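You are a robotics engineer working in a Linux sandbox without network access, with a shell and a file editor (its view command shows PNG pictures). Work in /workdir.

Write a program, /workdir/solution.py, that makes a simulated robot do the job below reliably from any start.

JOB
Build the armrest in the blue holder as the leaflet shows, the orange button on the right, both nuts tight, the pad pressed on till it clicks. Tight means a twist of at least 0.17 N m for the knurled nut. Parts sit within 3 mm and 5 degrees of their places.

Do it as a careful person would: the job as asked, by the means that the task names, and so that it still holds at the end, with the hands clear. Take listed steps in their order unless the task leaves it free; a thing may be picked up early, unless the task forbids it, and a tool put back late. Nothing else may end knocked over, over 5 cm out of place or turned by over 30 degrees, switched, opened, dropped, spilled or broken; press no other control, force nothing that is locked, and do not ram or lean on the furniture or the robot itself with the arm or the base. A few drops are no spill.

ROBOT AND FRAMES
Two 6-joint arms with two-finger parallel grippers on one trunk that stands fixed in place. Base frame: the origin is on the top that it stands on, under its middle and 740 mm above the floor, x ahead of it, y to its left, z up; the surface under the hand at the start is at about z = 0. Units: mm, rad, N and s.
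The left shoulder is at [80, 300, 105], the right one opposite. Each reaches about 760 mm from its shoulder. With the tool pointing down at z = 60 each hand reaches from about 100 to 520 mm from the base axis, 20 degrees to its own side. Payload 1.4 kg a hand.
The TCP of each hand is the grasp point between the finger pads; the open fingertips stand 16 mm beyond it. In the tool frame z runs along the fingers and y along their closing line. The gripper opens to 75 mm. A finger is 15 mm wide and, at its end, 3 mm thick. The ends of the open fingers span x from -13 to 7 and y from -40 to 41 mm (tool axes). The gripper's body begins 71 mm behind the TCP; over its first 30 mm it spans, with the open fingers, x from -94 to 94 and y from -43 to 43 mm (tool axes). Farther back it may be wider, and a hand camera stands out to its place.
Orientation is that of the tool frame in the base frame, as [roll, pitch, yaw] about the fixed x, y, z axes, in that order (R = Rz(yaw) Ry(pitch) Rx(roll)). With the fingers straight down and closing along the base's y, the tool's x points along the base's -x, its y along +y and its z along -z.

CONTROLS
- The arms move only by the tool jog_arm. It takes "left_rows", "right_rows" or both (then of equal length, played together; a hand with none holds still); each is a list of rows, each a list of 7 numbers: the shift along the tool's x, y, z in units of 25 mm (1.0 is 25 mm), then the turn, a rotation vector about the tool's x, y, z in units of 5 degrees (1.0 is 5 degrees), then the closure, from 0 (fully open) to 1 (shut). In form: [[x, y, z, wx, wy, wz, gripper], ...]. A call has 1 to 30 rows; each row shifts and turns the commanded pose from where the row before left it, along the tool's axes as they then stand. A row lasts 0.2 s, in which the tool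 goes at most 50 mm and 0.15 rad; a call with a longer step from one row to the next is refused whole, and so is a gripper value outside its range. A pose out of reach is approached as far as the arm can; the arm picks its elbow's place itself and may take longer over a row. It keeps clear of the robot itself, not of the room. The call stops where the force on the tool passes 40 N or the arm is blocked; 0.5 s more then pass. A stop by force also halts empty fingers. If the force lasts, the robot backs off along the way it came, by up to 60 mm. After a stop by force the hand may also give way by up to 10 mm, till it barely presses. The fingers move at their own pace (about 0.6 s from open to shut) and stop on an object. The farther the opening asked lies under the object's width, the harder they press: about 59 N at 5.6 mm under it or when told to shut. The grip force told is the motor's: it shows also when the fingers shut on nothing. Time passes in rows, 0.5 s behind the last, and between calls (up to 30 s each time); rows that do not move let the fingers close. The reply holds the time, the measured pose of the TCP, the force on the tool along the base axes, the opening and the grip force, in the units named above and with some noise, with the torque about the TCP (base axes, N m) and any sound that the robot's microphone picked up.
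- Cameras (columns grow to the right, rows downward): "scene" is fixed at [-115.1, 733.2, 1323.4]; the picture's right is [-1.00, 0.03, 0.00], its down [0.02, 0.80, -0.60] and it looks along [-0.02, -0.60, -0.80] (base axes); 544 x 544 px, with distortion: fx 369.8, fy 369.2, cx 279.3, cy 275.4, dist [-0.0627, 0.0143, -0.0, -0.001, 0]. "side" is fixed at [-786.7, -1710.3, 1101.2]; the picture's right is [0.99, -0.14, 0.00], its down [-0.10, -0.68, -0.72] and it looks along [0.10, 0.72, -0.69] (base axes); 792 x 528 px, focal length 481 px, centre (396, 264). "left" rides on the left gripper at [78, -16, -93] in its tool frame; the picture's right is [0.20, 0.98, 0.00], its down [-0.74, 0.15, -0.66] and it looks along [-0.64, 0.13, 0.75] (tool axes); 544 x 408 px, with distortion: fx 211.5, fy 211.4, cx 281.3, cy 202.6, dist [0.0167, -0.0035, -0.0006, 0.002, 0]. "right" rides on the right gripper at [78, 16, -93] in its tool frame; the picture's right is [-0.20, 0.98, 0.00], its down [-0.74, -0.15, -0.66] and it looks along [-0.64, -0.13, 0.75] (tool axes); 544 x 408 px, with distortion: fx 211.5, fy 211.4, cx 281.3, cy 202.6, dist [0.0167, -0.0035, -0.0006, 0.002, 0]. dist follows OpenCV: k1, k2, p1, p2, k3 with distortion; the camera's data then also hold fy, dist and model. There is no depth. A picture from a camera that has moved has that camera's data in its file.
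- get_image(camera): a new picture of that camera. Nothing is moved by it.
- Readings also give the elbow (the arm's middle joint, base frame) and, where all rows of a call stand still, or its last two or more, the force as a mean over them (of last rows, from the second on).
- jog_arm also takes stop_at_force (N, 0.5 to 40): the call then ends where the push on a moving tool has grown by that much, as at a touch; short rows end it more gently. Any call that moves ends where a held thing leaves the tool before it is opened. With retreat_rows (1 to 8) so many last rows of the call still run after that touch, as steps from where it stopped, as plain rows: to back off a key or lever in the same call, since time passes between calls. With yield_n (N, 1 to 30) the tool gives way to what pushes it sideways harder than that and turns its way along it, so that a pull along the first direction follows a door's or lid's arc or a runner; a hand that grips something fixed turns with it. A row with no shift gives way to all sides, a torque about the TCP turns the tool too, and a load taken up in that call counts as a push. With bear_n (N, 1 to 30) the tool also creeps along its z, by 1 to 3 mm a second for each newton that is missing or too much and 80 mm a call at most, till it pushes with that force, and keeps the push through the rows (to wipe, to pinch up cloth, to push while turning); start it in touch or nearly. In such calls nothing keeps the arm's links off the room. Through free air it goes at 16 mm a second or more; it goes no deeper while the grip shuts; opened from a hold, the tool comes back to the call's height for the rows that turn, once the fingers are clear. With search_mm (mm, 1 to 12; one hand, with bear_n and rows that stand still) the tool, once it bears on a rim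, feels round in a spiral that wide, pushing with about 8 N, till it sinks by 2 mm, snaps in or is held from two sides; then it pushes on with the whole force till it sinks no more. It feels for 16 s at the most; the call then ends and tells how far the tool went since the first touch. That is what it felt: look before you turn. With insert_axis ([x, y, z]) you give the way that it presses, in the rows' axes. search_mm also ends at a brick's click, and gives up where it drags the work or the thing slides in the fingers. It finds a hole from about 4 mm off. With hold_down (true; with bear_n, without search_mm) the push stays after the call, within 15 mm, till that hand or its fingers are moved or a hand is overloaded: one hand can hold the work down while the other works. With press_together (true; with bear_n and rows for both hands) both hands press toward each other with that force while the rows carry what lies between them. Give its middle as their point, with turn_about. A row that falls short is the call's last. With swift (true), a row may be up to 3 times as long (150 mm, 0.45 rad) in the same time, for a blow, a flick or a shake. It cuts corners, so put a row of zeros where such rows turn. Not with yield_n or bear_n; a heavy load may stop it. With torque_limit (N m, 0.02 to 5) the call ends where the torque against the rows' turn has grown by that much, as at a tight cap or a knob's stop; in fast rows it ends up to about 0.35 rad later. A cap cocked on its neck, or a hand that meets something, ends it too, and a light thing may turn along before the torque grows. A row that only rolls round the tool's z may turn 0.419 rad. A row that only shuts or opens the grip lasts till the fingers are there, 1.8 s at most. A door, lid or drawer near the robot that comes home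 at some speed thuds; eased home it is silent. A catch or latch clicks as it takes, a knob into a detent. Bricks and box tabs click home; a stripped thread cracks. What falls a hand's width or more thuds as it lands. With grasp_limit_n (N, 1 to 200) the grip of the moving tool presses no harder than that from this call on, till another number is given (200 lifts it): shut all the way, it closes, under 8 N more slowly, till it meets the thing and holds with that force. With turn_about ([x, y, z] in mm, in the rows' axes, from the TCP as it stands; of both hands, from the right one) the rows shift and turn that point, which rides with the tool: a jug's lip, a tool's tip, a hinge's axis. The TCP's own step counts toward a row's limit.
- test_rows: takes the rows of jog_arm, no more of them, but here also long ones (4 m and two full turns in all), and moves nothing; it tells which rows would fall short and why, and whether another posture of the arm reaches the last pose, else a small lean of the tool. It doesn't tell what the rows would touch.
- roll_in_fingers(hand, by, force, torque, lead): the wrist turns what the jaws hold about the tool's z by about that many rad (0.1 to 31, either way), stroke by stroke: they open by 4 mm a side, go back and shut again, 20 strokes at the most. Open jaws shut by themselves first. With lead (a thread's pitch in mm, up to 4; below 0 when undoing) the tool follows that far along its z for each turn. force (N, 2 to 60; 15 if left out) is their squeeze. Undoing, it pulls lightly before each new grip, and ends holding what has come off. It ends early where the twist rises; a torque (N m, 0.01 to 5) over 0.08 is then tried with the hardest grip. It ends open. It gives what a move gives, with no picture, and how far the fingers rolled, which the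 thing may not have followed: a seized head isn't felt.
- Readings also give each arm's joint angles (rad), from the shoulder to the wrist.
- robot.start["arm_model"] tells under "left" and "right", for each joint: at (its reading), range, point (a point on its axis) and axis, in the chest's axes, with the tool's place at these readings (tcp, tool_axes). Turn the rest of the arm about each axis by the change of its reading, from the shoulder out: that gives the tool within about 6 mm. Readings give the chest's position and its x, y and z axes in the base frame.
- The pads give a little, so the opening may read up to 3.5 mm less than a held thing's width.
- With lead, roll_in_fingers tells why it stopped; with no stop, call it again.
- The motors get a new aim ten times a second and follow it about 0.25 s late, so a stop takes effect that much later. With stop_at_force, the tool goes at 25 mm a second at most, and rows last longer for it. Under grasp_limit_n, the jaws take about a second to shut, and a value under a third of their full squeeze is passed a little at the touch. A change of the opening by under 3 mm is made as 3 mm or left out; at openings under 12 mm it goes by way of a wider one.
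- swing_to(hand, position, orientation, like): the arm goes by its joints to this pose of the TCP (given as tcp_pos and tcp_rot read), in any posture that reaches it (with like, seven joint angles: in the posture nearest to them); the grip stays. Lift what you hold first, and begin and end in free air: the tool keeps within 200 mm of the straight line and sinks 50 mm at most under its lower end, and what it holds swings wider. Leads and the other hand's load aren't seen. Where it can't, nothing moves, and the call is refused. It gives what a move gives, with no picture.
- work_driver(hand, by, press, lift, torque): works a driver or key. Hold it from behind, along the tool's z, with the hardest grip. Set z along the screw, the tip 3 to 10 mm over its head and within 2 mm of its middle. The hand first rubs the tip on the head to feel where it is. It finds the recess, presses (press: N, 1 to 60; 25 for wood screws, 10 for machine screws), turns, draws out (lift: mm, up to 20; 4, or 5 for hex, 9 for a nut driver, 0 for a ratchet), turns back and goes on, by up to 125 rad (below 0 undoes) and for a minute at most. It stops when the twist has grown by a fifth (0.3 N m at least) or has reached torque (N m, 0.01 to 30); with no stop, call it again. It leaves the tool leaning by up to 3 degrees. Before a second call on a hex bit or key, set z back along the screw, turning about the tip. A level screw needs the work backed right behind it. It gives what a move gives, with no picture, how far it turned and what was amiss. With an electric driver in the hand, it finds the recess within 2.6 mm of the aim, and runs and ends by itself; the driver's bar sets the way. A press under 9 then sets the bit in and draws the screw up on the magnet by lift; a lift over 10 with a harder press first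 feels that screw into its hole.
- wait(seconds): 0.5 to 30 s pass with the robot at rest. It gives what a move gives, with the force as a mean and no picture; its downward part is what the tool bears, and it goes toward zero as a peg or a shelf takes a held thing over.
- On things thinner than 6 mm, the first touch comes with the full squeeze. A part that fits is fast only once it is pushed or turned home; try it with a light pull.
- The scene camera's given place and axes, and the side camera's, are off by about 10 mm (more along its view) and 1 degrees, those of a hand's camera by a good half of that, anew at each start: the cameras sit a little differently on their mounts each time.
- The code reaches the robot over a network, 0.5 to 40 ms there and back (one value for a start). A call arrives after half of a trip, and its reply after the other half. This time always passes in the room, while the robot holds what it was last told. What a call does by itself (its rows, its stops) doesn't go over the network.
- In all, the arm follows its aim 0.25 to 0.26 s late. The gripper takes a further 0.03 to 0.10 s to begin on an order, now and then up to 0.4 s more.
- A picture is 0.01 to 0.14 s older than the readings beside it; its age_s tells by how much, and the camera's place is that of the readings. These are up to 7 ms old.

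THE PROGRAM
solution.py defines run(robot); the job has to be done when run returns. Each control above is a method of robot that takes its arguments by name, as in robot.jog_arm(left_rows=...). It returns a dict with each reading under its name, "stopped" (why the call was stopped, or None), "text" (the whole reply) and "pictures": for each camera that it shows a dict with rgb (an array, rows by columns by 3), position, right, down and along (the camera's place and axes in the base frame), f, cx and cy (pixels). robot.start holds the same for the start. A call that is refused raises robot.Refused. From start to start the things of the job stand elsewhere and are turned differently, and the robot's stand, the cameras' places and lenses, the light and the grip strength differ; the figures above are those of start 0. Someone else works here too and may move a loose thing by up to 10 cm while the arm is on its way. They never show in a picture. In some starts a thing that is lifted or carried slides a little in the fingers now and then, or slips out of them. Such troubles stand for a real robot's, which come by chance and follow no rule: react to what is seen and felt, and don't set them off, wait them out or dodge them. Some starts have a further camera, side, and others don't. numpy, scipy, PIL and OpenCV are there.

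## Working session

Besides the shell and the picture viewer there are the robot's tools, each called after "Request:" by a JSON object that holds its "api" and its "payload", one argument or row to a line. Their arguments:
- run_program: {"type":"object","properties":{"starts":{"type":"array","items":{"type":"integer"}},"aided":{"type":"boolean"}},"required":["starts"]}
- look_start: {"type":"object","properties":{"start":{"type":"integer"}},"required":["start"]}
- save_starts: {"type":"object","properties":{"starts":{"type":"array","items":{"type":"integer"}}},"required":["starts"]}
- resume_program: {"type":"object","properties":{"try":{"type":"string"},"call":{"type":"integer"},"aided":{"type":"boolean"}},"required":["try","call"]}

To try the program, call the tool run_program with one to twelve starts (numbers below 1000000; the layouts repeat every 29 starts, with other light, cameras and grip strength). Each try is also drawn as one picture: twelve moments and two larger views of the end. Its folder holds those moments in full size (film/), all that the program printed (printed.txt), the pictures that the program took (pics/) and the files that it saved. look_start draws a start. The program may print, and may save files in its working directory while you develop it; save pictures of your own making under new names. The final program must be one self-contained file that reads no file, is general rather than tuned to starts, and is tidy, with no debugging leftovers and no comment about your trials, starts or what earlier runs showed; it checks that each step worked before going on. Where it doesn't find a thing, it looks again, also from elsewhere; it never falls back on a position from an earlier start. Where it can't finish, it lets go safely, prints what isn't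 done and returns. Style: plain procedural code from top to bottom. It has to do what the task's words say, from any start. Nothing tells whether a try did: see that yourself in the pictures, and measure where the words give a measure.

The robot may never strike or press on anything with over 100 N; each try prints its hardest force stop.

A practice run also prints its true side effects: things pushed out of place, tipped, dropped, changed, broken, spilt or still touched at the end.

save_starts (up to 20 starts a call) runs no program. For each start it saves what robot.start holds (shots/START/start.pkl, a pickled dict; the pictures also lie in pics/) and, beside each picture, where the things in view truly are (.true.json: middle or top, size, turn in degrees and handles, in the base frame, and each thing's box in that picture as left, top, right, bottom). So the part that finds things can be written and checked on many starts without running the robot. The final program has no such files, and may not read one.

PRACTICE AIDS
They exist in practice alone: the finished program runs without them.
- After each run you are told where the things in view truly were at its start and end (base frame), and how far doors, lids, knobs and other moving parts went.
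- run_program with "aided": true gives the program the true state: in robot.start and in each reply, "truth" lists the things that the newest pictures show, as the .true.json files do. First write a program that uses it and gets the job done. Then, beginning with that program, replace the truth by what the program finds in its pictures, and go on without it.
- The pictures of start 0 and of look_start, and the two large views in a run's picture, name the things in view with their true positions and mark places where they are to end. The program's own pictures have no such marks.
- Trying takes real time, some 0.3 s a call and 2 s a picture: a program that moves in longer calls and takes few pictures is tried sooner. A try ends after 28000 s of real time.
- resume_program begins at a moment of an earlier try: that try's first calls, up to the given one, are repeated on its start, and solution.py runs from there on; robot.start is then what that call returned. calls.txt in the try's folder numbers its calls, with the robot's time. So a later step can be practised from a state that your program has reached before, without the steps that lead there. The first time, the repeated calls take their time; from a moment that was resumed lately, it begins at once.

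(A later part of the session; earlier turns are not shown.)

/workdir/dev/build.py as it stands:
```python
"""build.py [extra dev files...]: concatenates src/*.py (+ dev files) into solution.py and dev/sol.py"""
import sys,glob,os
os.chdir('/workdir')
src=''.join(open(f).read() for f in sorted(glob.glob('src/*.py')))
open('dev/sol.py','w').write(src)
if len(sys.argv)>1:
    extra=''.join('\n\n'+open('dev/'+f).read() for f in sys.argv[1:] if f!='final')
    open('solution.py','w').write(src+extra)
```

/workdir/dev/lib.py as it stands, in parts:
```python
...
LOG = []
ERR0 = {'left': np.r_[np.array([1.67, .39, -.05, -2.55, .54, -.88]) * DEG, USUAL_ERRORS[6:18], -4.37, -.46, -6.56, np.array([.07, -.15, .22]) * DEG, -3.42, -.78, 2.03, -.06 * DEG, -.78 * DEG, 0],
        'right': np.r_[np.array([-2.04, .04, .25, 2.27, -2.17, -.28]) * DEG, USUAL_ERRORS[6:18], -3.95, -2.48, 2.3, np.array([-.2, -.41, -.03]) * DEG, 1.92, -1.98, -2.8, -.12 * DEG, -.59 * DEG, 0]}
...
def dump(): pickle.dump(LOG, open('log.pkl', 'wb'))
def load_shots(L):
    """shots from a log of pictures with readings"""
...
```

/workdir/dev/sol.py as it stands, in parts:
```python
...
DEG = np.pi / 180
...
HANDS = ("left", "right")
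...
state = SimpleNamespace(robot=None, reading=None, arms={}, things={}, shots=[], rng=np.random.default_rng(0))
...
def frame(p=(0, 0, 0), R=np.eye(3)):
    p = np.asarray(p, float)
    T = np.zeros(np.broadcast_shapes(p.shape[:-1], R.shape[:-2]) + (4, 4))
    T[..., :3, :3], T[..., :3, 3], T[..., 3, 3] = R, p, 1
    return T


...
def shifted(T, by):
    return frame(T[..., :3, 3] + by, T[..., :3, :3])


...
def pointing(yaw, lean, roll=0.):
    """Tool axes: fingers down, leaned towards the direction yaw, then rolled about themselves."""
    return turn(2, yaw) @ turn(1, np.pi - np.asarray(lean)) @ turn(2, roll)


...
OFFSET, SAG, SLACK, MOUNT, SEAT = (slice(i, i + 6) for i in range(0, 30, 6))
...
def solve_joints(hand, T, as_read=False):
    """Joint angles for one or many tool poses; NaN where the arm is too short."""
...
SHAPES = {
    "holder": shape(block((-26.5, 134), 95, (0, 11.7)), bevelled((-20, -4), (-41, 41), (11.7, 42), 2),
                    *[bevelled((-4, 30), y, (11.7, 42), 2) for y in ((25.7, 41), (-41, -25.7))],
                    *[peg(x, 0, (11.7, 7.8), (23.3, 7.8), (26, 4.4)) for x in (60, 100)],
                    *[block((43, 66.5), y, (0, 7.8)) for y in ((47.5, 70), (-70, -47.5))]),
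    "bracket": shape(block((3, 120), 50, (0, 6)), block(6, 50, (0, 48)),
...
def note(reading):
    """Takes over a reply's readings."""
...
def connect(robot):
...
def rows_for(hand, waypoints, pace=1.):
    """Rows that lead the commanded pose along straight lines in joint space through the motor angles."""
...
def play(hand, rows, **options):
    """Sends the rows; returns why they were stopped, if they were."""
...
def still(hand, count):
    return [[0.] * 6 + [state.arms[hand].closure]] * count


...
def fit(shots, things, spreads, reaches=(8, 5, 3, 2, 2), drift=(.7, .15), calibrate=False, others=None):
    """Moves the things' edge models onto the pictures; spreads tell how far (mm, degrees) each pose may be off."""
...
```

```bash
cd /workdir; cat runs/012_start0/printed.txt | sed 's/array//g; s/  */ /g'
```

```text
left 35 0.012 2 1 mean [ 2.2 -4.5 11. -5.6 1.6 1.9] std [3.1 3. 8.8 4.5 1.9 4.3] recentre [-0.8 -0.4 -0.3 0.1 -2.6 -0.5]
left 35 0.012 2 -1 mean [1.2 4.9 3.8 5. 0.5 0.6] std [ 2.9 4.6 11.6 3.1 3.1 4.2] recentre [ 0.8 1.5 -1.5 1.8 1.8 0.4]
left 35 0.025 2 1 mean [ 1.8 -1.3 2.8 -1.5 1.3 -0.8] std [2.2 3.8 7.4 5.7 2.6 1.6] recentre [-1.6 -0.9 0.7 -1.3 -3.8 -1.9]
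left 35 0.025 2 -1 mean [1.8 4.3 0.1 4.8 3.5 2.7] std [2.7 3.3 7. 2.6 2.6 1.4] recentre [ 3.3 0.1 1.5 -2. 2.1 0.2]
left 35 0.012 1 1 mean [ 1.3 -4.8 9.9 -4. 0.9 -0. ] std [2.3 2.3 4.4 2.9 3. 1.8] recentre [-0.4 -0.2 0.1 0.3 -1.2 -0.4]
left 35 0.012 1 -1 mean [-1.7 4.4 10.2 -0.5 -0.5 -2.6] std [3.1 4.4 7.7 3.6 1.1 2.4] recentre [ 0.9 1.6 -1.5 1.4 2.9 0.5]
kp [([-42.14, -0.05]), ([-61.83, 0.1 ]), ([-52.91, -0.22]), ([-25.95, 0.03]), ([11.39, 0.01]), ([-10.19, -0. ])]
 single 0 [-2.6 -0.1 0.4 1.9 -0.6 1.5] others [0. 1.7 3.3 1.7 0.9 1.3]
 single 1 [-1.3 1.2 2.1 -2.3 -2.5 -7.3] others [3.9 0. 3.7 3.3 2. 2.2]
 single 2 [3.4 5.6 3.2 4.4 2. 3.9] others [2.5 2.6 0. 1.3 2.8 1.7]
 single 3 [ 5.8 7. 4.9 -5.2 3.8 -7.5] others [1.6 1.3 2.5 0. 1.3 2.4]
 single 4 [ 0.6 -0.9 -3.6 1.6 3.2 0.7] others [1.5 0.9 2.2 1.4 0. 1.4]
 single 5 [-1.6 -2.8 -2. -2.5 0.8 0.8] others [1.6 1.8 2.9 2.6 1.7 0. ]
j2 steps [ 0.1 0.3 0.4 6.5 5.9 12.6 12.4 15. 14.7 28.9 28.5 32.9 32.7] others [ 2.4 32.9 3.1 2.4 2. 2.4]
left 55 0.012 2 1 mean [ 4.1 4.9 -9.3 4.4 -0.2 1.1] std [2.5 3.8 3.8 3. 1.3 2.4] recentre [-1.3 -0.9 0.8 -0.6 -1.3 -0. ]
left 55 0.012 2 -1 mean [-1.3 8.9 1.6 4.3 0.1 -1.3] std [2.7 3.3 6. 4.3 3. 4.9] recentre [ 1.5 0.9 -0.7 0.5 1.7 -0.4]
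left 55 0.025 2 1 mean [ 2.4 3.8 -3.3 1.2 -3.8 0.2] std [1.5 2.3 6.4 7.1 3.2 2.5] recentre [-1.5 -1.1 0.9 0.1 -0.8 0.8]
left 55 0.025 2 -1 mean [-2. 1.9 5. 3.6 2.3 -2.6] std [2.2 3.9 8. 7.8 1.9 3.5] recentre [ 1.4 1.6 -0.9 0.3 3.4 1.2]
left 55 0.012 1 1 mean [-1.1 1.6 0.3 -4. -4. -1.1] std [1.7 2.5 3.5 2.3 3.3 1.5] recentre [-0. 0.2 -0.3 4.9 -0.1 3.5]
left 55 0.012 1 -1 mean [-3.9 3. 3.2 0.8 -3.2 -4. ] std [3.3 3.4 8.7 6.6 3.2 4.1] recentre [ 0.3 2.1 -2.8 2.6 1.2 -0.1]
kp [([-43.28, 0.02]), ([-67.97, -0.12]), ([-46.12, 0.17]), ([-22.72, 0. ]), ([18.08, -0.07]), ([-2.82, 0. ])]
 single 0 [0.8 1.8 3. 2.8 1.5 1.7] others [0. 2.5 2.2 2.2 1.5 1.5]
 single 1 [ 0.5 -1. 1. 0.6 -0.5 -3.3] others [1.3 0. 2.1 2.5 2.3 1.7]
 single 2 [ 3.7 -9.6 -10.9 0.4 -3.6 2. ] others [2.1 1.9 0. 2.1 1.7 1. ]
 single 3 [-3. -0.7 -2.4 -2.9 -2.3 1. ] others [2.9 1.5 2.4 0. 2.4 3.7]
 single 4 [-3.3 -8.3 -7.5 -2.3 0.4 -0.8] others [2.1 1.5 2.3 2.7 0. 1.9]
 single 5 [-3.3 -3.3 -3.9 -2. -3.1 -7.5] others [1.3 2.5 3.4 3.9 2.3 0. ]
j2 steps [ 0.6 2.1 1.2 1.1 6.5 7.3 16.4 18.6 20.1 30.4 30.5 36.1 35.2] others [ 2. 36.1 5.5 5.8 4.5 2.9]
swing 305.2 [ -8.05 11.26 -18.06 -14.75 -11.35 -12.58] [ 1.53 -8.32 -22.69 -132.17 16.28 5.22]
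swing 305.9 [ -7.61 11.08 -17.51 -14.81 -11.09 -12.1 ] [ 2.56 -7.82 -26.43 -157.43 15.35 8.61]
right 35 0.012 2 1 mean [-1.5 0.8 1. 3.3 -0.4 0.4] std [ 2.9 6.6 13.6 7.4 1.8 1.5] recentre [-0.4 0.1 0.4 0.5 -0.4 -0.2]
right 35 0.012 2 -1 mean [ 4.9 5.9 -0.3 2.3 3.6 2.2] std [3.8 6. 9. 7.3 4.1 4.3] recentre [2.2 0.2 0.6 0.2 2. 2. ]
right 35 0.025 2 1 mean [-1.4 2.5 -1.9 4.3 0.3 0.6] std [2.7 1.3 1.4 2. 2.5 3.3] recentre [-2.4 -1.2 0.6 -1.6 -3. -2.2]
right 35 0.025 2 -1 mean [ 1.5 4.2 0.3 1.2 0.6 -1.2] std [1.8 6.9 9.8 4. 1.1 2.5] recentre [ 1.6 1.5 -1.7 2.1 0.6 1.5]
right 35 0.012 1 1 mean [ 0.2 -0.7 6.4 -0.1 3. 1.5] std [2.8 4.9 7.7 5.1 4. 3.1] recentre [-0.9 -0.4 -0.5 -0.1 0.8 0.8]
right 35 0.012 1 -1 mean [-1.2 7.3 -3.5 2.9 -0.4 -2.8] std [ 2.6 3.8 10.7 5.9 2.2 3. ] recentre [ 0.9 -1.6 4.8 -2.1 -0.2 0. ]
kp [([-39.68, -0.03]), ([-52.85, -0.01]), ([-34.8 , 0.09]), ([-19.71, -0.05]), ([9.32, 0.03]), ([-9.07, -0.01])]
 single 0 [-3.8 -1.8 -0.8 0. 2.8 -0.5] others [0. 1.5 2.8 1.4 1.9 1.4]
 single 1 [-9.2 -8.3 -1.6 -3.7 -3.2 0. ] others [3.7 0. 4.5 2.6 2.8 2. ]
 single 2 [-0.7 12.1 7.5 18.2 19.3 12.6] others [1.1 2. 0. 2.4 1.8 1.5]
 single 3 [-2.3 -9.4 -5.2 -4.4 1.5 2.2] others [4. 2.1 5.1 0. 3.5 1.9]
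 single 4 [ 3.6 0.3 1.9 2.4 1.6 -2.6] others [1.7 1.7 2.6 2.9 0. 1.1]
 single 5 [-0.4 -0.9 1.1 -1.8 -1.4 -4.2] others [1.1 2.3 3.5 2.4 2.5 0. ]
j2 steps [-0.1 0.6 0.6 0.4 4.9 5. 7.1 23.8 23.4 24.6 24.6 24.4 39.9] others [ 1.8 39.9 3.4 2.4 2.2 1.5]
right 55 0.012 2 1 mean [ 1.8 -1. 3.9 -1.5 -4.1 3.7] std [3.3 4.6 7.8 3.4 3.5 2. ] recentre [-0.7 -1. -0.1 -0.4 1.6 -1.3]
right 55 0.012 2 -1 mean [3.7 0.2 4.9 3.7 2.6 2. ] std [2.2 4.6 5.3 3.3 2.7 1.6] recentre [ 2.3 0.3 1.9 -2. 0.2 0.3]
right 55 0.025 2 1 mean [-1.5 1.1 2.7 -1.5 -4.9 0.1] std [2.2 2.5 6.5 4.3 3.2 3.6] recentre [-3.8 -0.3 -0.5 1.4 -2.4 -3.9]
right 55 0.025 2 -1 mean [-1.1 -0. 1.8 -1.3 0.4 -1.4] std [2.5 5.7 8.3 6.9 2.1 3.5] recentre [ 0.2 0.9 -1.4 2. -1.3 2.2]
right 55 0.012 1 1 mean [-3.5 -1.8 2.6 0.1 -6.3 0. ] std [2.7 4.9 9.6 4.7 2.7 2.3] recentre [-4. 0.6 -2.6 1.1 -1.3 -2.3]
right 55 0.012 1 -1 mean [-3.5 7.9 0.1 0.6 -4.2 -2.9] std [2. 2.7 6.3 4.3 3.3 1.4] recentre [ 0.4 -1.1 3.6 -1.6 0.3 -0.3]
kp [([-45.83, 0.02]), ([-54.58, 0.11]), ([-48.42, 0.04]), ([-18.85, 0.06]), ([17.3 , -0.08]), ([-1.02, -0.01])]
 single 0 [-2.8 -2.9 -6.6 -1.5 -0.3 0.6] others [0. 0.5 2.1 1.8 3.5 1.5]
 single 1 [-2.2 0.4 -0.6 3.1 4.2 -3.8] others [1.9 0. 2.7 3.7 1.5 2.1]
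 single 2 [ 1.2 -2.1 0.5 5.5 -0.3 -12.3] others [3.8 1.1 0. 2.8 3. 1.7]
 single 3 [ 1.1 -4.9 -5.6 -0.8 -10.9 -5.2] others [1.4 2. 2.9 0. 1.9 1.9]
 single 4 [-9.7 -8.3 -5.7 -7.9 -9.3 -8.8] others [2.9 0.9 1. 1.9 0. 1.9]
 single 5 [ 0.1 -5.8 -6.6 2.1 2.6 -6.8] others [1.4 2.1 2.8 3.3 2.2 0. ]
j2 steps [ 0. -1.1 -0.4 1.6 6.9 6.7 15.3 15.2 22.5 23.5 29.9 29.5 41.2] others [ 2.1 41.2 5.4 5.7 2.8 4.1]
swing 611.6 [ -7.5 14.55 -24.28 -6.86 -4.67 -9.33] [ 2.79 -13.21 -28.8 -151.52 13.91 19.85]
swing 612.3 [ -7.67 11.76 -18.05 -9.43 -7.32 -10.97] [ 3.61 -13.36 -29.36 -155.54 13.73 16.66]
```

```bash
cd /workdir; cat > dev/x_fine.py <<'E'
def cmd_q(h): return solve_joints(h, state.arms[h].command, as_read=True)
def snap(hand, what):
    r = state.robot.get_image(camera=hand)
    LOG.append(dict(kind='pic', c=hand, what=what, pic=r['pictures'][hand], rd=state.reading, cmd=cmd_q(hand), way={h: a.way.copy() for h, a in state.arms.items()}))
def run(robot):
    connect(robot)
    for h in HANDS: state.arms[h].errors = np.array(ERR0[h])
    note(robot.start)
    rng = np.random.default_rng(1)
    for h in HANDS:
        a = state.arms[h]
        play(h, rows_for(h, [a.motors - (0, .35, 0, 0, 0, 0)]))
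    q0 = solve_joints(h, frame((370, -90, 170), pointing(.6, 25 * DEG, .2)))
    play(h, rows_for(h, [q0]) + still(h, 1))
    for k in range(4): snap(h, 'still'); note(robot.wait(seconds=.5))
    m0 = a.motors.copy()
    for k in range(4): play(h, rows_for(h, [m0]) + still(h, 1)); snap(h, 'centre')
    for k in range(16):
        play(h, rows_for(h, [m0 + a.band * rng.uniform(-.6, .6, 6)]) + still(h, 1)); snap(h, 'small')
    for k in range(1, 12):
        play(h, rows_for(h, [m0 + np.eye(6)[1] * .004 * k]) + still(h, 1)); snap(h, 'j2')
    for k in range(20):
        play(h, rows_for(h, [m0 + a.band * rng.uniform(-2, 2, 6)]) + still(h, 1)); snap(h, 'big')
    dump()
E
python dev/build.py lib.py x_fine.py
cat > dev/t3.py <<'E'
from sol import *
exec(open('lib.py').read())
connect(SimpleNamespace(start=pickle.load(open('../shots/0/start.pkl','rb'))))
D,P,E,_=pickle.load(open('dims.pkl','rb'))
for h in HANDS: state.arms[h].errors=E[h];E[h][SLACK]=0
L=pickle.load(open('../runs/013_start0/log.pkl','rb'))
shots=load_shots(L)
T={k:SimpleNamespace(name=k,pose=P[k],hand=None,shape=SHAPES[k.rstrip('2')]) for k in P};state.things=T;ths=list(T.values())
np.set_printoptions(precision=1)
Q=[]
for s,x in zip(shots,L):
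    st=s.stances['right']=SimpleNamespace(**vars(s.stances['right']));st.drift=np.zeros(6)
    fit([s],ths,[(.001,)*6]*len(ths),reaches=(4,3,2,2,2),drift=(5,1))
    Q.append(solve_joints('right',st.pose))
    if len(Q)==1: m0=st.motors
    print(x['what'],'cmd',(x['cmd']-m0)*1e3,'motor',(st.motors-m0)*1e3,'link',(Q[-1]-Q[0])*1e3)
E
```

```text
(no output)
```

Request:
{"api": "run_program", "payload": {
  "starts": [0],
  "aided": true
}}

```text
start 0: the program ran to its end; ended at 55 s after 113 calls; force stops 0; side effects: none; picture: runs/013_start0/film.png
truly, at the start (base frame, mm): arm bracket middle [119.0, 5.0, 83.0], turned 143.0 degrees; guide sleeve middle [244.0, 309.0, 20.0], turned -43.0 degrees; arm column middle [459.0, 91.0, 68.0], turned 111.0 degrees; height button middle [197.0, -182.0, 19.0], turned 134.0 degrees; button spring middle [463.0, -51.0, 6.0], turned -73.0 degrees; head cover middle [330.0, -275.0, 13.0], turned -97.0 degrees; knurled nut middle [79.0, -160.0, 6.0], turned -83.0 degrees; knurled nut middle [168.0, -373.0, 6.0], turned 104.0 degrees; arm pad middle [432.0, -257.0, 16.0], turned -85.0 degrees; column stand middle [366.0, 300.0, 16.0], turned -90.0 degrees; fittings board middle [256.0, -230.0, 6.0], turned -90.0 degrees; leaflet middle [612.0, -284.0, 133.0], turned -92.0 degrees
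truly, at the end (base frame, mm): arm bracket middle [119.0, 5.0, 83.0], turned 143.0 degrees; guide sleeve middle [244.0, 309.0, 20.0], turned -43.0 degrees; arm column middle [459.0, 91.0, 68.0], turned 111.0 degrees; height button middle [197.0, -182.0, 19.0], turned 134.0 degrees; button spring middle [463.0, -51.0, 6.0], turned -73.0 degrees; head cover middle [330.0, -275.0, 13.0], turned -97.0 degrees; knurled nut middle [79.0, -160.0, 6.0], turned -83.0 degrees; knurled nut middle [168.0, -373.0, 6.0], turned 104.0 degrees; arm pad middle [432.0, -257.0, 16.0], turned -85.0 degrees; column stand middle [366.0, 300.0, 16.0], turned -90.0 degrees; fittings board middle [256.0, -230.0, 6.0], turned -90.0 degrees; leaflet middle [612.0, -284.0, 133.0], turned -92.0 degrees
```

```bash
cd /workdir/dev; python t3.py | sed 's/  */ /g'
```

```text
still cmd [ 7.2 12.9 11.6 -15.4 -2.7 15.4] motor [0. 0. 0. 0. 0. 0.] link [0. 0. 0. 0. 0. 0.]
still cmd [ 7.2 12.9 11.6 -15.4 -2.7 15.4] motor [ 0.4 0.1 1.2 -1.7 0. 2. ] link [-0. -0.3 1.1 -2.5 -0.1 2.3]
still cmd [ 7.2 12.9 11.6 -15.4 -2.7 15.4] motor [ 0.4 0.1 1.2 -1.7 0. 2. ] link [ 0.1 0.2 0.8 -2. -0.1 2.3]
still cmd [ 7.2 12.9 11.6 -15.4 -2.7 15.4] motor [ 0.4 0.1 1.2 -1.7 0. 2. ] link [ 0.4 0.1 1.2 -2.1 0.1 2.5]
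centre cmd [ 0.5 0.5 -0.5 -0.3 -0.2 2.7] motor [-2. -0.1 0.6 -0.4 0.1 1.1] link [ 0.9 -0.1 2. -2.5 0.7 2.8]
centre cmd [ 0.5 0.5 -0.5 -0.3 -0.2 2.7] motor [-2. -0.1 0.6 -0.4 0.1 1.1] link [ 0.9 0.1 1.8 -2.2 0.6 2.8]
centre cmd [ 0.5 0.5 -0.5 -0.3 -0.2 2.7] motor [-2. -0.1 0.6 -0.4 0.1 1.1] link [ 0.9 0. 1.8 -2.2 0.7 2.8]
centre cmd [ 0.5 0.5 -0.5 -0.3 -0.2 2.7] motor [-2. -0.1 0.6 -0.4 0.1 1.1] link [ 1. 0.1 1.8 -2.3 0.7 2.9]
small cmd [ 0.5 7.1 -7.5 8.4 -3.5 1.6] motor [-2. -0.1 0.6 -0.4 0.1 1.1] link [ 1. 0. 1.9 -2.4 0.7 2.9]
small cmd [ 3.5 -0.7 0.2 -9.2 4. 3.2] motor [ 0.3 -0.4 0.6 -0.8 1.9 1.3] link [ 0.9 0.2 1.7 -2.3 0.5 2.7]
small cmd [-1.2 5. -4.6 -1.1 -6.5 1.3] motor [-2.5 -0.6 1. -1.1 0. 1. ] link [ 0.9 0.2 1.6 -2.2 0.5 2.7]
small cmd [-2.4 -2.6 3.9 -4.3 -0.6 9.7] motor [-4.1 -1.6 2.7 -1.6 -0.3 1.4] link [ 0.9 0. 2.2 -2.6 0.6 2.9]
small cmd [ 4.8 3.8 0.3 -4.6 -6. 9.4] motor [-0.5 -0.1 2.2 -2.4 -0.5 1.8] link [ 0.7 0.2 2.3 -2.6 0.3 2.7]
small cmd [ 0.5 -4.9 1.9 4.9 1.5 8.7] motor [-0.1 -0.9 2.2 -1.5 1.4 2.3] link [ 0.6 0.3 2.3 -2.6 0. 2.6]
small cmd [-4.1 1.2 -1.7 -8.6 2.1 7.7] motor [-4.6 -1. 1.9 -1.5 0.6 1.2] link [ 0.3 0. 3. -3.2 -0.3 2.4]
small cmd [ 1.3 -2.9 6. -0.1 -0.1 6.4] motor [ 0.7 -0.8 5.5 -1.5 1.4 2. ] link [ 0.2 0.4 6.2 -3. -0.5 2.2]
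small cmd [-3.1 5.4 2.6 5.4 -5.6 7. ] motor [-0.9 -0.5 5.8 -1.4 0.4 2. ] link [ 0.4 0.5 6. -2.6 -0.4 2.4]
small cmd [-2.8 -5.3 6. 6.7 5.9 2.1] motor [-1.3 -1.1 5.8 -1.3 1.7 1.1] link [ 0.4 -0.1 6.9 -3.3 -0.3 2.4]
small cmd [-1.7 -6.5 2.1 4.1 5.3 -0.4] motor [-1.3 -1.1 5.8 -1.3 1.7 1.1] link [ 0.3 0.1 6.7 -3.3 -0.5 2.3]
small cmd [-2.3 2.9 5. 8.8 -6.1 2.5] motor [-2.6 -0.7 6.2 -1.4 -0.8 1.3] link [ 0.3 0.4 6.1 -2.8 -0.5 2.4]
small cmd [ 4.1 -0.4 1.1 -9.5 2.6 8.7] motor [ 0.6 -0.2 4.8 -1.9 0. 0.6] link [ 0.4 0.2 6.4 -3. -0.5 2.4]
small cmd [ 3.6 6.3 2.4 -5.2 4.2 -1.3] motor [ 0.6 -0.2 4.8 -1.9 0. 0.6] link [ 0.5 0. 6.7 -3.4 -0.4 2.4]
small cmd [ 3.4 -5.7 5.7 -6.7 -2.5 -0. ] motor [ 0.6 -0.2 4.8 -1.9 0. 0.6] link [ 0.5 0.1 6.6 -3.3 -0.5 2.3]
small cmd [ 2. -4. -2.7 -9.6 -4.4 1.4] motor [-2.3 0.4 5.1 -2. -0.4 0.8] link [ 0.5 0.7 5.6 -2.6 -0.6 2.3]
j2 cmd [ 0.3 4.5 -0.4 -0.3 -0.4 2.7] motor [-2.3 0.4 5.1 -2. -0.4 0.8] link [ 0.4 0.6 5.6 -2.7 -0.7 2.3]
j2 cmd [ 0.3 8.6 -0.6 -0.3 -0.3 2.6] motor [-2.3 0.4 5.1 -2. -0.4 0.8] link [ 0.4 0.7 5.7 -3. -0.8 2.2]
j2 cmd [ 0.2 12.7 -0.8 -0.1 -0.3 2.6] motor [-2.3 0.4 5.1 -2. -0.4 0.8] link [ 0.4 0.5 5.8 -3. -0.8 2.2]
j2 cmd [ 0.4 16.8 -1. -0.1 -0.3 2.8] motor [ 0.3 0.5 5.7 -2.3 0.8 1.1] link [ 0.5 0.4 6.1 -3.2 -0.7 2.2]
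j2 cmd [ 0.4 20.6 -0.6 -0.2 -0.3 2.7] motor [ 0.3 0.5 5.7 -2.3 0.8 1.1] link [ 0.4 0.8 5.6 -3. -0.9 2.1]
j2 cmd [ 0.3 24.7 -0.7 -0.2 -0.4 2.6] motor [-0.5 9.6 6.6 -2.8 -0.2 1.4] link [ 1. 8.7 5.3 -2.6 -0.3 2.6]
j2 cmd [ 0.2 28.8 -0.9 -0.1 -0.4 2.5] motor [-0.5 9.6 6.6 -2.8 -0.2 1.4] link [ 1.1 8.4 5.8 -3. -0.1 2.8]
j2 cmd [ 0.4 32.6 -0.5 -0.3 -0.3 2.8] motor [-0.5 9.6 6.6 -2.8 -0.2 1.4] link [ 0.7 9.7 6.1 -3.3 -0.6 2.5]
j2 cmd [ 0.4 36.6 -0.6 -0.3 -0.3 2.7] motor [-1.3 12.1 8. -3.1 -0.4 1.2] link [ 0.6 12.7 7.1 -4.1 -1. 2.2]
j2 cmd [ 0.3 40.8 -0.9 -0.2 -0.3 2.6] motor [-1.9 16.3 6.5 -2.4 -0.7 1. ] link [ 0.1 16.3 7.5 -4.5 -1.6 1.6]
j2 cmd [ 0.3 44.5 -0.3 -0.4 -0.4 2.6] motor [-0.6 20.9 7.6 -3. -0.3 1.5] link [ 0.8 21.3 7.1 -3.9 -0.8 2.4]
big cmd [-12.2 7. -8.2 14.1 8.3 -0.6] motor [-4.3 19.9 5.2 -0.1 2.1 1.3] link [ 0.4 21.7 7. -3.4 -1.2 2.1]
big cmd [ 12. 6.8 19.4 -10.3 2. -12. ] motor [ 3. 20. 15.4 -1.4 0.6 -0. ] link [ 2. 20.6 18.8 -4.8 -1.3 2. ]
big cmd [ 16.1 -11.5 -16.4 -27.5 -13.9 15.2] motor [ 7.9 12.4 3.6 -9.8 -0.1 2.9] link [ 6.7 14.9 5.3 -10.4 -0.9 2.5]
big cmd [ 6.6 -17.1 -8.6 -5.4 8.8 0.5] motor [ 5.6 0.3 1.8 -13.1 2.1 4.2] link [ 7.3 0.9 5.1 -15.9 0.2 6.2]
big cmd [ 3.2 17. 13.8 -8.8 -3.2 -3.7] motor [ 4.4 0. 12.3 -15. -0.1 3.6] link [ 7.2 1.6 10. -14.9 -0.1 6. ]
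big cmd [-12. -13.7 -14.2 -12.3 -10.7 6.4] motor [ -3.3 -1.2 10.9 -14.6 0. 3.7] link [ 3.1 1. 11.3 -16. -0.3 5.8]
big cmd [15.4 13.8 18.2 16.2 5.1 22.8] motor [ 4.8 0.8 11. -3.4 0.5 6.7] link [ 3.1 1.6 10.3 -5. -0.6 6.2]
big cmd [ 6.5 0.8 -27.7 -1.1 -16.4 -14.9] motor [ 0.9 0.7 -7.8 -3.9 -4.1 -5.9] link [ 3.2 1.1 -6.5 -5. -3.4 -3.4]
big cmd [ 0.5 14.2 -13.5 16.9 1.1 -14.2] motor [ -2. 0.6 -6.7 -3.4 -3.3 -10.5] link [ 3.1 1.1 -6.7 -4.9 -3.5 -7.9]
big cmd [ 15.3 -4.2 -13.6 22. -21.3 13.9] motor [ 5. 2. -9.9 7.1 -9.9 1.9] link [ 4.2 1.3 -7.4 5.2 -8.1 2.2]
big cmd [ -9.7 -4.3 -18.2 21.8 -6.5 25.4] motor [-2.4 0.9 -9.1 9.6 -9.8 13. ] link [ 3.8 1.9 -8.4 8. -9.7 13.7]
big cmd [ 4.2 9.8 0.9 -12.5 -6.3 23.7] motor [ 4.3 0.9 -7.3 7.7 -7.9 19. ] link [ 3.7 1. -6.8 6.7 -9.9 18.5]
big cmd [-9.4 24.2 15.6 -9. 7.5 -3.2] motor [-1.8 3.8 8.3 1.4 -3.1 8.5] link [ 3.2 4.6 6.6 1.5 -6.5 10.7]
big cmd [ -3.5 0.9 -31.8 -0.5 26. -7.6] motor [-2.2 3.4 0.2 1.5 9.9 2.7] link [2.9 4.7 1.2 0.1 5.3 5.3]
big cmd [ 8.1 -2.3 -19.1 25.7 -27.5 -6.9] motor [ 3.2 2.9 -0.1 8.2 -14.9 1.3] link [ 3.4 3.8 1.7 5.8 -13.4 3.6]
big cmd [ 16.2 -10.8 21.6 6.6 16.8 8.8] motor [6.8 4. 5.5 8.7 4.3 2.7] link [5.8 3.5 8.7 5.6 0.5 3.2]
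big cmd [ -3.9 13.1 -30.9 -3.7 -7.4 1.7] motor [ 0.1 4.6 -13. 6.9 1.6 1.6] link [ 6.2 4.4 -12.4 6.7 1.8 3.7]
big cmd [-11.5 -12.7 3.4 -7.4 16. 7.7] motor [-0.5 2.1 -6.3 1.3 5.6 2.9] link [ 5.8 4.2 -8.1 1.7 2.5 4. ]
big cmd [ 11.9 11.7 6.1 -13.9 15.6 -9.3] motor [ 5.9 3.7 -0.3 -2.7 5.3 2.1] link [ 4.8 4.1 -0.2 -3.7 2.4 4. ]
big cmd [-13.4 22.9 1.8 17.3 1.3 7.9] motor [-2.5 4.8 0.2 -1.2 2. 2.7] link [ 4. 4.6 -0.4 -2.6 2.3 3.9]
```

```bash
cd /workdir; cat > dev/x_fine.py <<'E'
def run(robot):
    connect(robot)
    for h in HANDS: state.arms[h].errors = np.array(ERR0[h])
    note(robot.start)
    rng = np.random.default_rng(1)
    np.set_printoptions(precision=1)
    for h in HANDS:
        a = state.arms[h]
        play(h, rows_for(h, [a.motors - (0, .35, 0, 0, 0, 0)]))
    T0 = frame((330, -60, 260), pointing(1., 40 * DEG, .1))
    play(h, rows_for(h, [solve_joints(h, T0, True)]) + still(h, 1))
    P = {'alt': np.array([1, 1, -1, 1, 1, 1.]), 'same': np.ones(6)}
    variants = [('ff', None, None)] + [(n, k, amps) for n in P for k, amps in (
        (1, [1.5, -1.5, 1.3, -1.3, 1.1, -1.1, .9, -.9]), (1, [2.2, -2, 1.8, -1.6, 1.4, -1.3, 1.2, -1.1, 1, -.9]), (1, [1.2, -1.2] * 4), (1, [1.6, -1.6] * 4),
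        (2, [1.5, -1.3, 1.15, -1, .9, -.8]), (2, [1.1, -1.1] * 3))]
    for n, k, amps in variants:
        E = []; X = []
        for i in range(14):
            T = shifted(T0, rng.normal(size=3) * 3); g = solve_joints(h, T, True)
            if n == 'ff': rows = rows_for(h, [g + np.sign(g - a.motors) * a.band]) + still(h, 1)
            else: rows = rows_for(h, [g + P[n] * a.band * x for x in amps for _ in range(k)] + [g])
            play(h, rows); E.append((a.motors - g) * 1e3); X.append(a.read[:3, 3] - T[:3, 3])
            if i == 13: note(robot.swing_to(hand=h, position=list(a.command[:3, 3]), orientation=list(Rotation.from_matrix(a.command[:3, :3]).as_euler('xyz'))))
        print(n, k, amps and amps[:3], 'mean', np.mean(E, 0), 'std', np.std(E, 0), 'xyz', np.std(X, 0))
E
python dev/build.py lib.py x_fine.py
```

```text
(no output)
```

Request:
{"api": "run_program", "payload": {
  "starts": [0],
  "aided": true
}}

```text
start 0: the program ran to its end; ended at 513 s after 198 calls; force stops 0; side effects: none; picture: runs/014_start0/film.png
truly, at the start (base frame, mm): arm bracket middle [119.0, 5.0, 83.0], turned 143.0 degrees; guide sleeve middle [244.0, 309.0, 20.0], turned -43.0 degrees; arm column middle [459.0, 91.0, 68.0], turned 111.0 degrees; height button middle [197.0, -182.0, 19.0], turned 134.0 degrees; button spring middle [463.0, -51.0, 6.0], turned -73.0 degrees; head cover middle [330.0, -275.0, 13.0], turned -97.0 degrees; knurled nut middle [79.0, -160.0, 6.0], turned -83.0 degrees; knurled nut middle [168.0, -373.0, 6.0], turned 104.0 degrees; arm pad middle [432.0, -257.0, 16.0], turned -85.0 degrees; column stand middle [366.0, 300.0, 16.0], turned -90.0 degrees; fittings board middle [256.0, -230.0, 6.0], turned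 -90.0 degrees; leaflet middle [612.0, -284.0, 133.0], turned -92.0 degrees
truly, at the end (base frame, mm): arm bracket middle [119.0, 5.0, 83.0], turned 143.0 degrees; guide sleeve middle [244.0, 309.0, 20.0], turned -43.0 degrees; arm column middle [459.0, 91.0, 68.0], turned 111.0 degrees; height button middle [197.0, -182.0, 19.0], turned 134.0 degrees; button spring middle [463.0, -51.0, 6.0], turned -73.0 degrees; head cover middle [330.0, -275.0, 13.0], turned -97.0 degrees; knurled nut middle [79.0, -160.0, 6.0], turned -83.0 degrees; knurled nut middle [168.0, -373.0, 6.0], turned 104.0 degrees; arm pad middle [432.0, -257.0, 16.0], turned -85.0 degrees; column stand middle [366.0, 300.0, 16.0], turned -90.0 degrees; fittings board middle [256.0, -230.0, 6.0], turned -90.0 degrees; leaflet middle [612.0, -284.0, 133.0], turned -92.0 degrees
ff None None mean [-1.   1.2  5.4 -0.5  0.8 -1.5] std [2.5 5.1 3.8 2.1 2.1 2.8] xyz [1.  0.8 1.3]
alt 1 [1.5, -1.5, 1.3] mean [-1.4  2.1  4.2 -0.8  1.8 -1.1] std [3.3 6.2 6.5 6.  4.1 4.1] xyz [1.  1.  1.7]
alt 1 [2.2, -2, 1.8] mean [ 0.2  1.1  5.3 -0.8  3.9  1.7] std [3.4 7.1 4.  5.5 3.3 3.1] xyz [1.  1.2 2. ]
alt 1 [1.2, -1.2, 1.2] mean [-0.6  3.6  3.8 -1.5  1.8 -0.7] std [2.8 8.1 7.2 7.1 2.8 3. ] xyz [1.1 1.  2. ]
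alt 1 [1.6, -1.6, 1.6] mean [ 0.9  0.5  5.9 -1.6  2.9 -0.2] std [3.4 7.5 5.7 5.9 3.3 3.6] xyz [1.3 0.7 1.6]
alt 2 [1.5, -1.3, 1.15] mean [-1.2  4.5  3.6 -0.1  0.7 -0.8] std [1.8 4.2 3.7 3.5 2.4 1.4] xyz [0.6 0.5 1.5]
alt 2 [1.1, -1.1, 1.1] mean [-0.7  2.8  4.   0.4  1.8 -0.3] std [2.4 4.9 3.7 3.  1.6 1.4] xyz [0.7 0.6 1.8]
same 1 [1.5, -1.5, 1.3] mean [-0.8  4.6 -0.2  3.8  1.  -2.3] std [3.2 5.5 3.6 3.8 3.4 2.8] xyz [0.8 0.7 2. ]
same 1 [2.2, -2, 1.8] mean [ 0.   2.7  2.1  2.2  2.  -0.8] std [2.  2.9 4.4 3.1 2.2 1.4] xyz [0.8 0.6 1.3]
same 1 [1.2, -1.2, 1.2] mean [-0.2  3.6  2.8  0.8  2.2 -0.9] std [3.5 6.5 6.9 5.8 4.3 4.2] xyz [1.  1.  2.4]
same 1 [1.6, -1.6, 1.6] mean [-0.6  2.1  0.8  1.5  1.4 -1.6] std [2.1 3.6 3.7 3.1 1.8 1.4] xyz [0.5 0.5 1.2]
same 2 [1.5, -1.3, 1.15] mean [ 0.4  4.6 -0.1  1.7  0.7 -1.3] std [2.1 2.2 4.8 3.  3.2 2.1] xyz [0.7 0.6 1.4]
same 2 [1.1, -1.1, 1.1] mean [ 0.5  0.6  4.2 -2.5  1.  -0.6] std [2.6 4.8 4.4 3.2 2.  1.8] xyz [0.6 0.7 2.1]
```

```bash
cd /workdir; ls runs/013_start0/pics | head -5; head -5 runs/013_start0/calls.txt; df -h . | tail -1; du -sh runs; cd dev; python -c "
import pickle,cv2,numpy as np,glob
L=pickle.load(open('../runs/013_start0/log.pkl','rb'))
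fs=sorted(glob.glob('../runs/013_start0/pics/*right.png'));print(fs[:3],len(fs),len(L))
print([np.abs(cv2.imread(f)[...,::-1].astype(int)-L[0]['pic']['rgb']).max() for f in fs[:3]])"; cat ../runs/013_start0/pics/*_right.json | head -c 600
```

```text
000_left.json
000_left.png
000_right.json
000_right.png
000_scene.json
1 1.2 s jog_arm
2 2.4 s jog_arm
3 4.3 s jog_arm
4 4.3 s get_image
5 5.3 s wait
/dev/vda        252G  2.1G   80G   3% /
391M	runs
['../runs/013_start0/pics/000_right.png', '../runs/013_start0/pics/004_right.png', '../runs/013_start0/pics/007_right.png'] 56 55
[np.int64(194), np.int64(0), np.int64(107)]
{"position": [323.8, -279.0, 216.8], "right": [0.2069, 0.9783, 0.0091], "down": [0.7504, -0.1645, 0.6402], "along": [0.6278, -0.1257, -0.7682], "f": 211.5, "cx": 281.3, "cy": 202.6, "fy": 211.4, "dist": [0.0167, -0.0035, -0.0006, 0.002, 0], "model": "radial", "age_s": 0.021}{"position": [265.2, -127.6, 231.9], "right": [-0.2306, 0.9587, 0.1659], "down": [0.4558, -0.0442, 0.8889], "along": [0.8596, 0.2807, -0.4268], "f": 211.5, "cx": 281.3, "cy": 202.6, "fy": 211.4, "dist": [0.0167, -0.0035, -0.0006, 0.002, 0], "model": "radial", "age_s": 0.022}{"position": [265.2, -127.2, 231.8], "right": [-0.
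```

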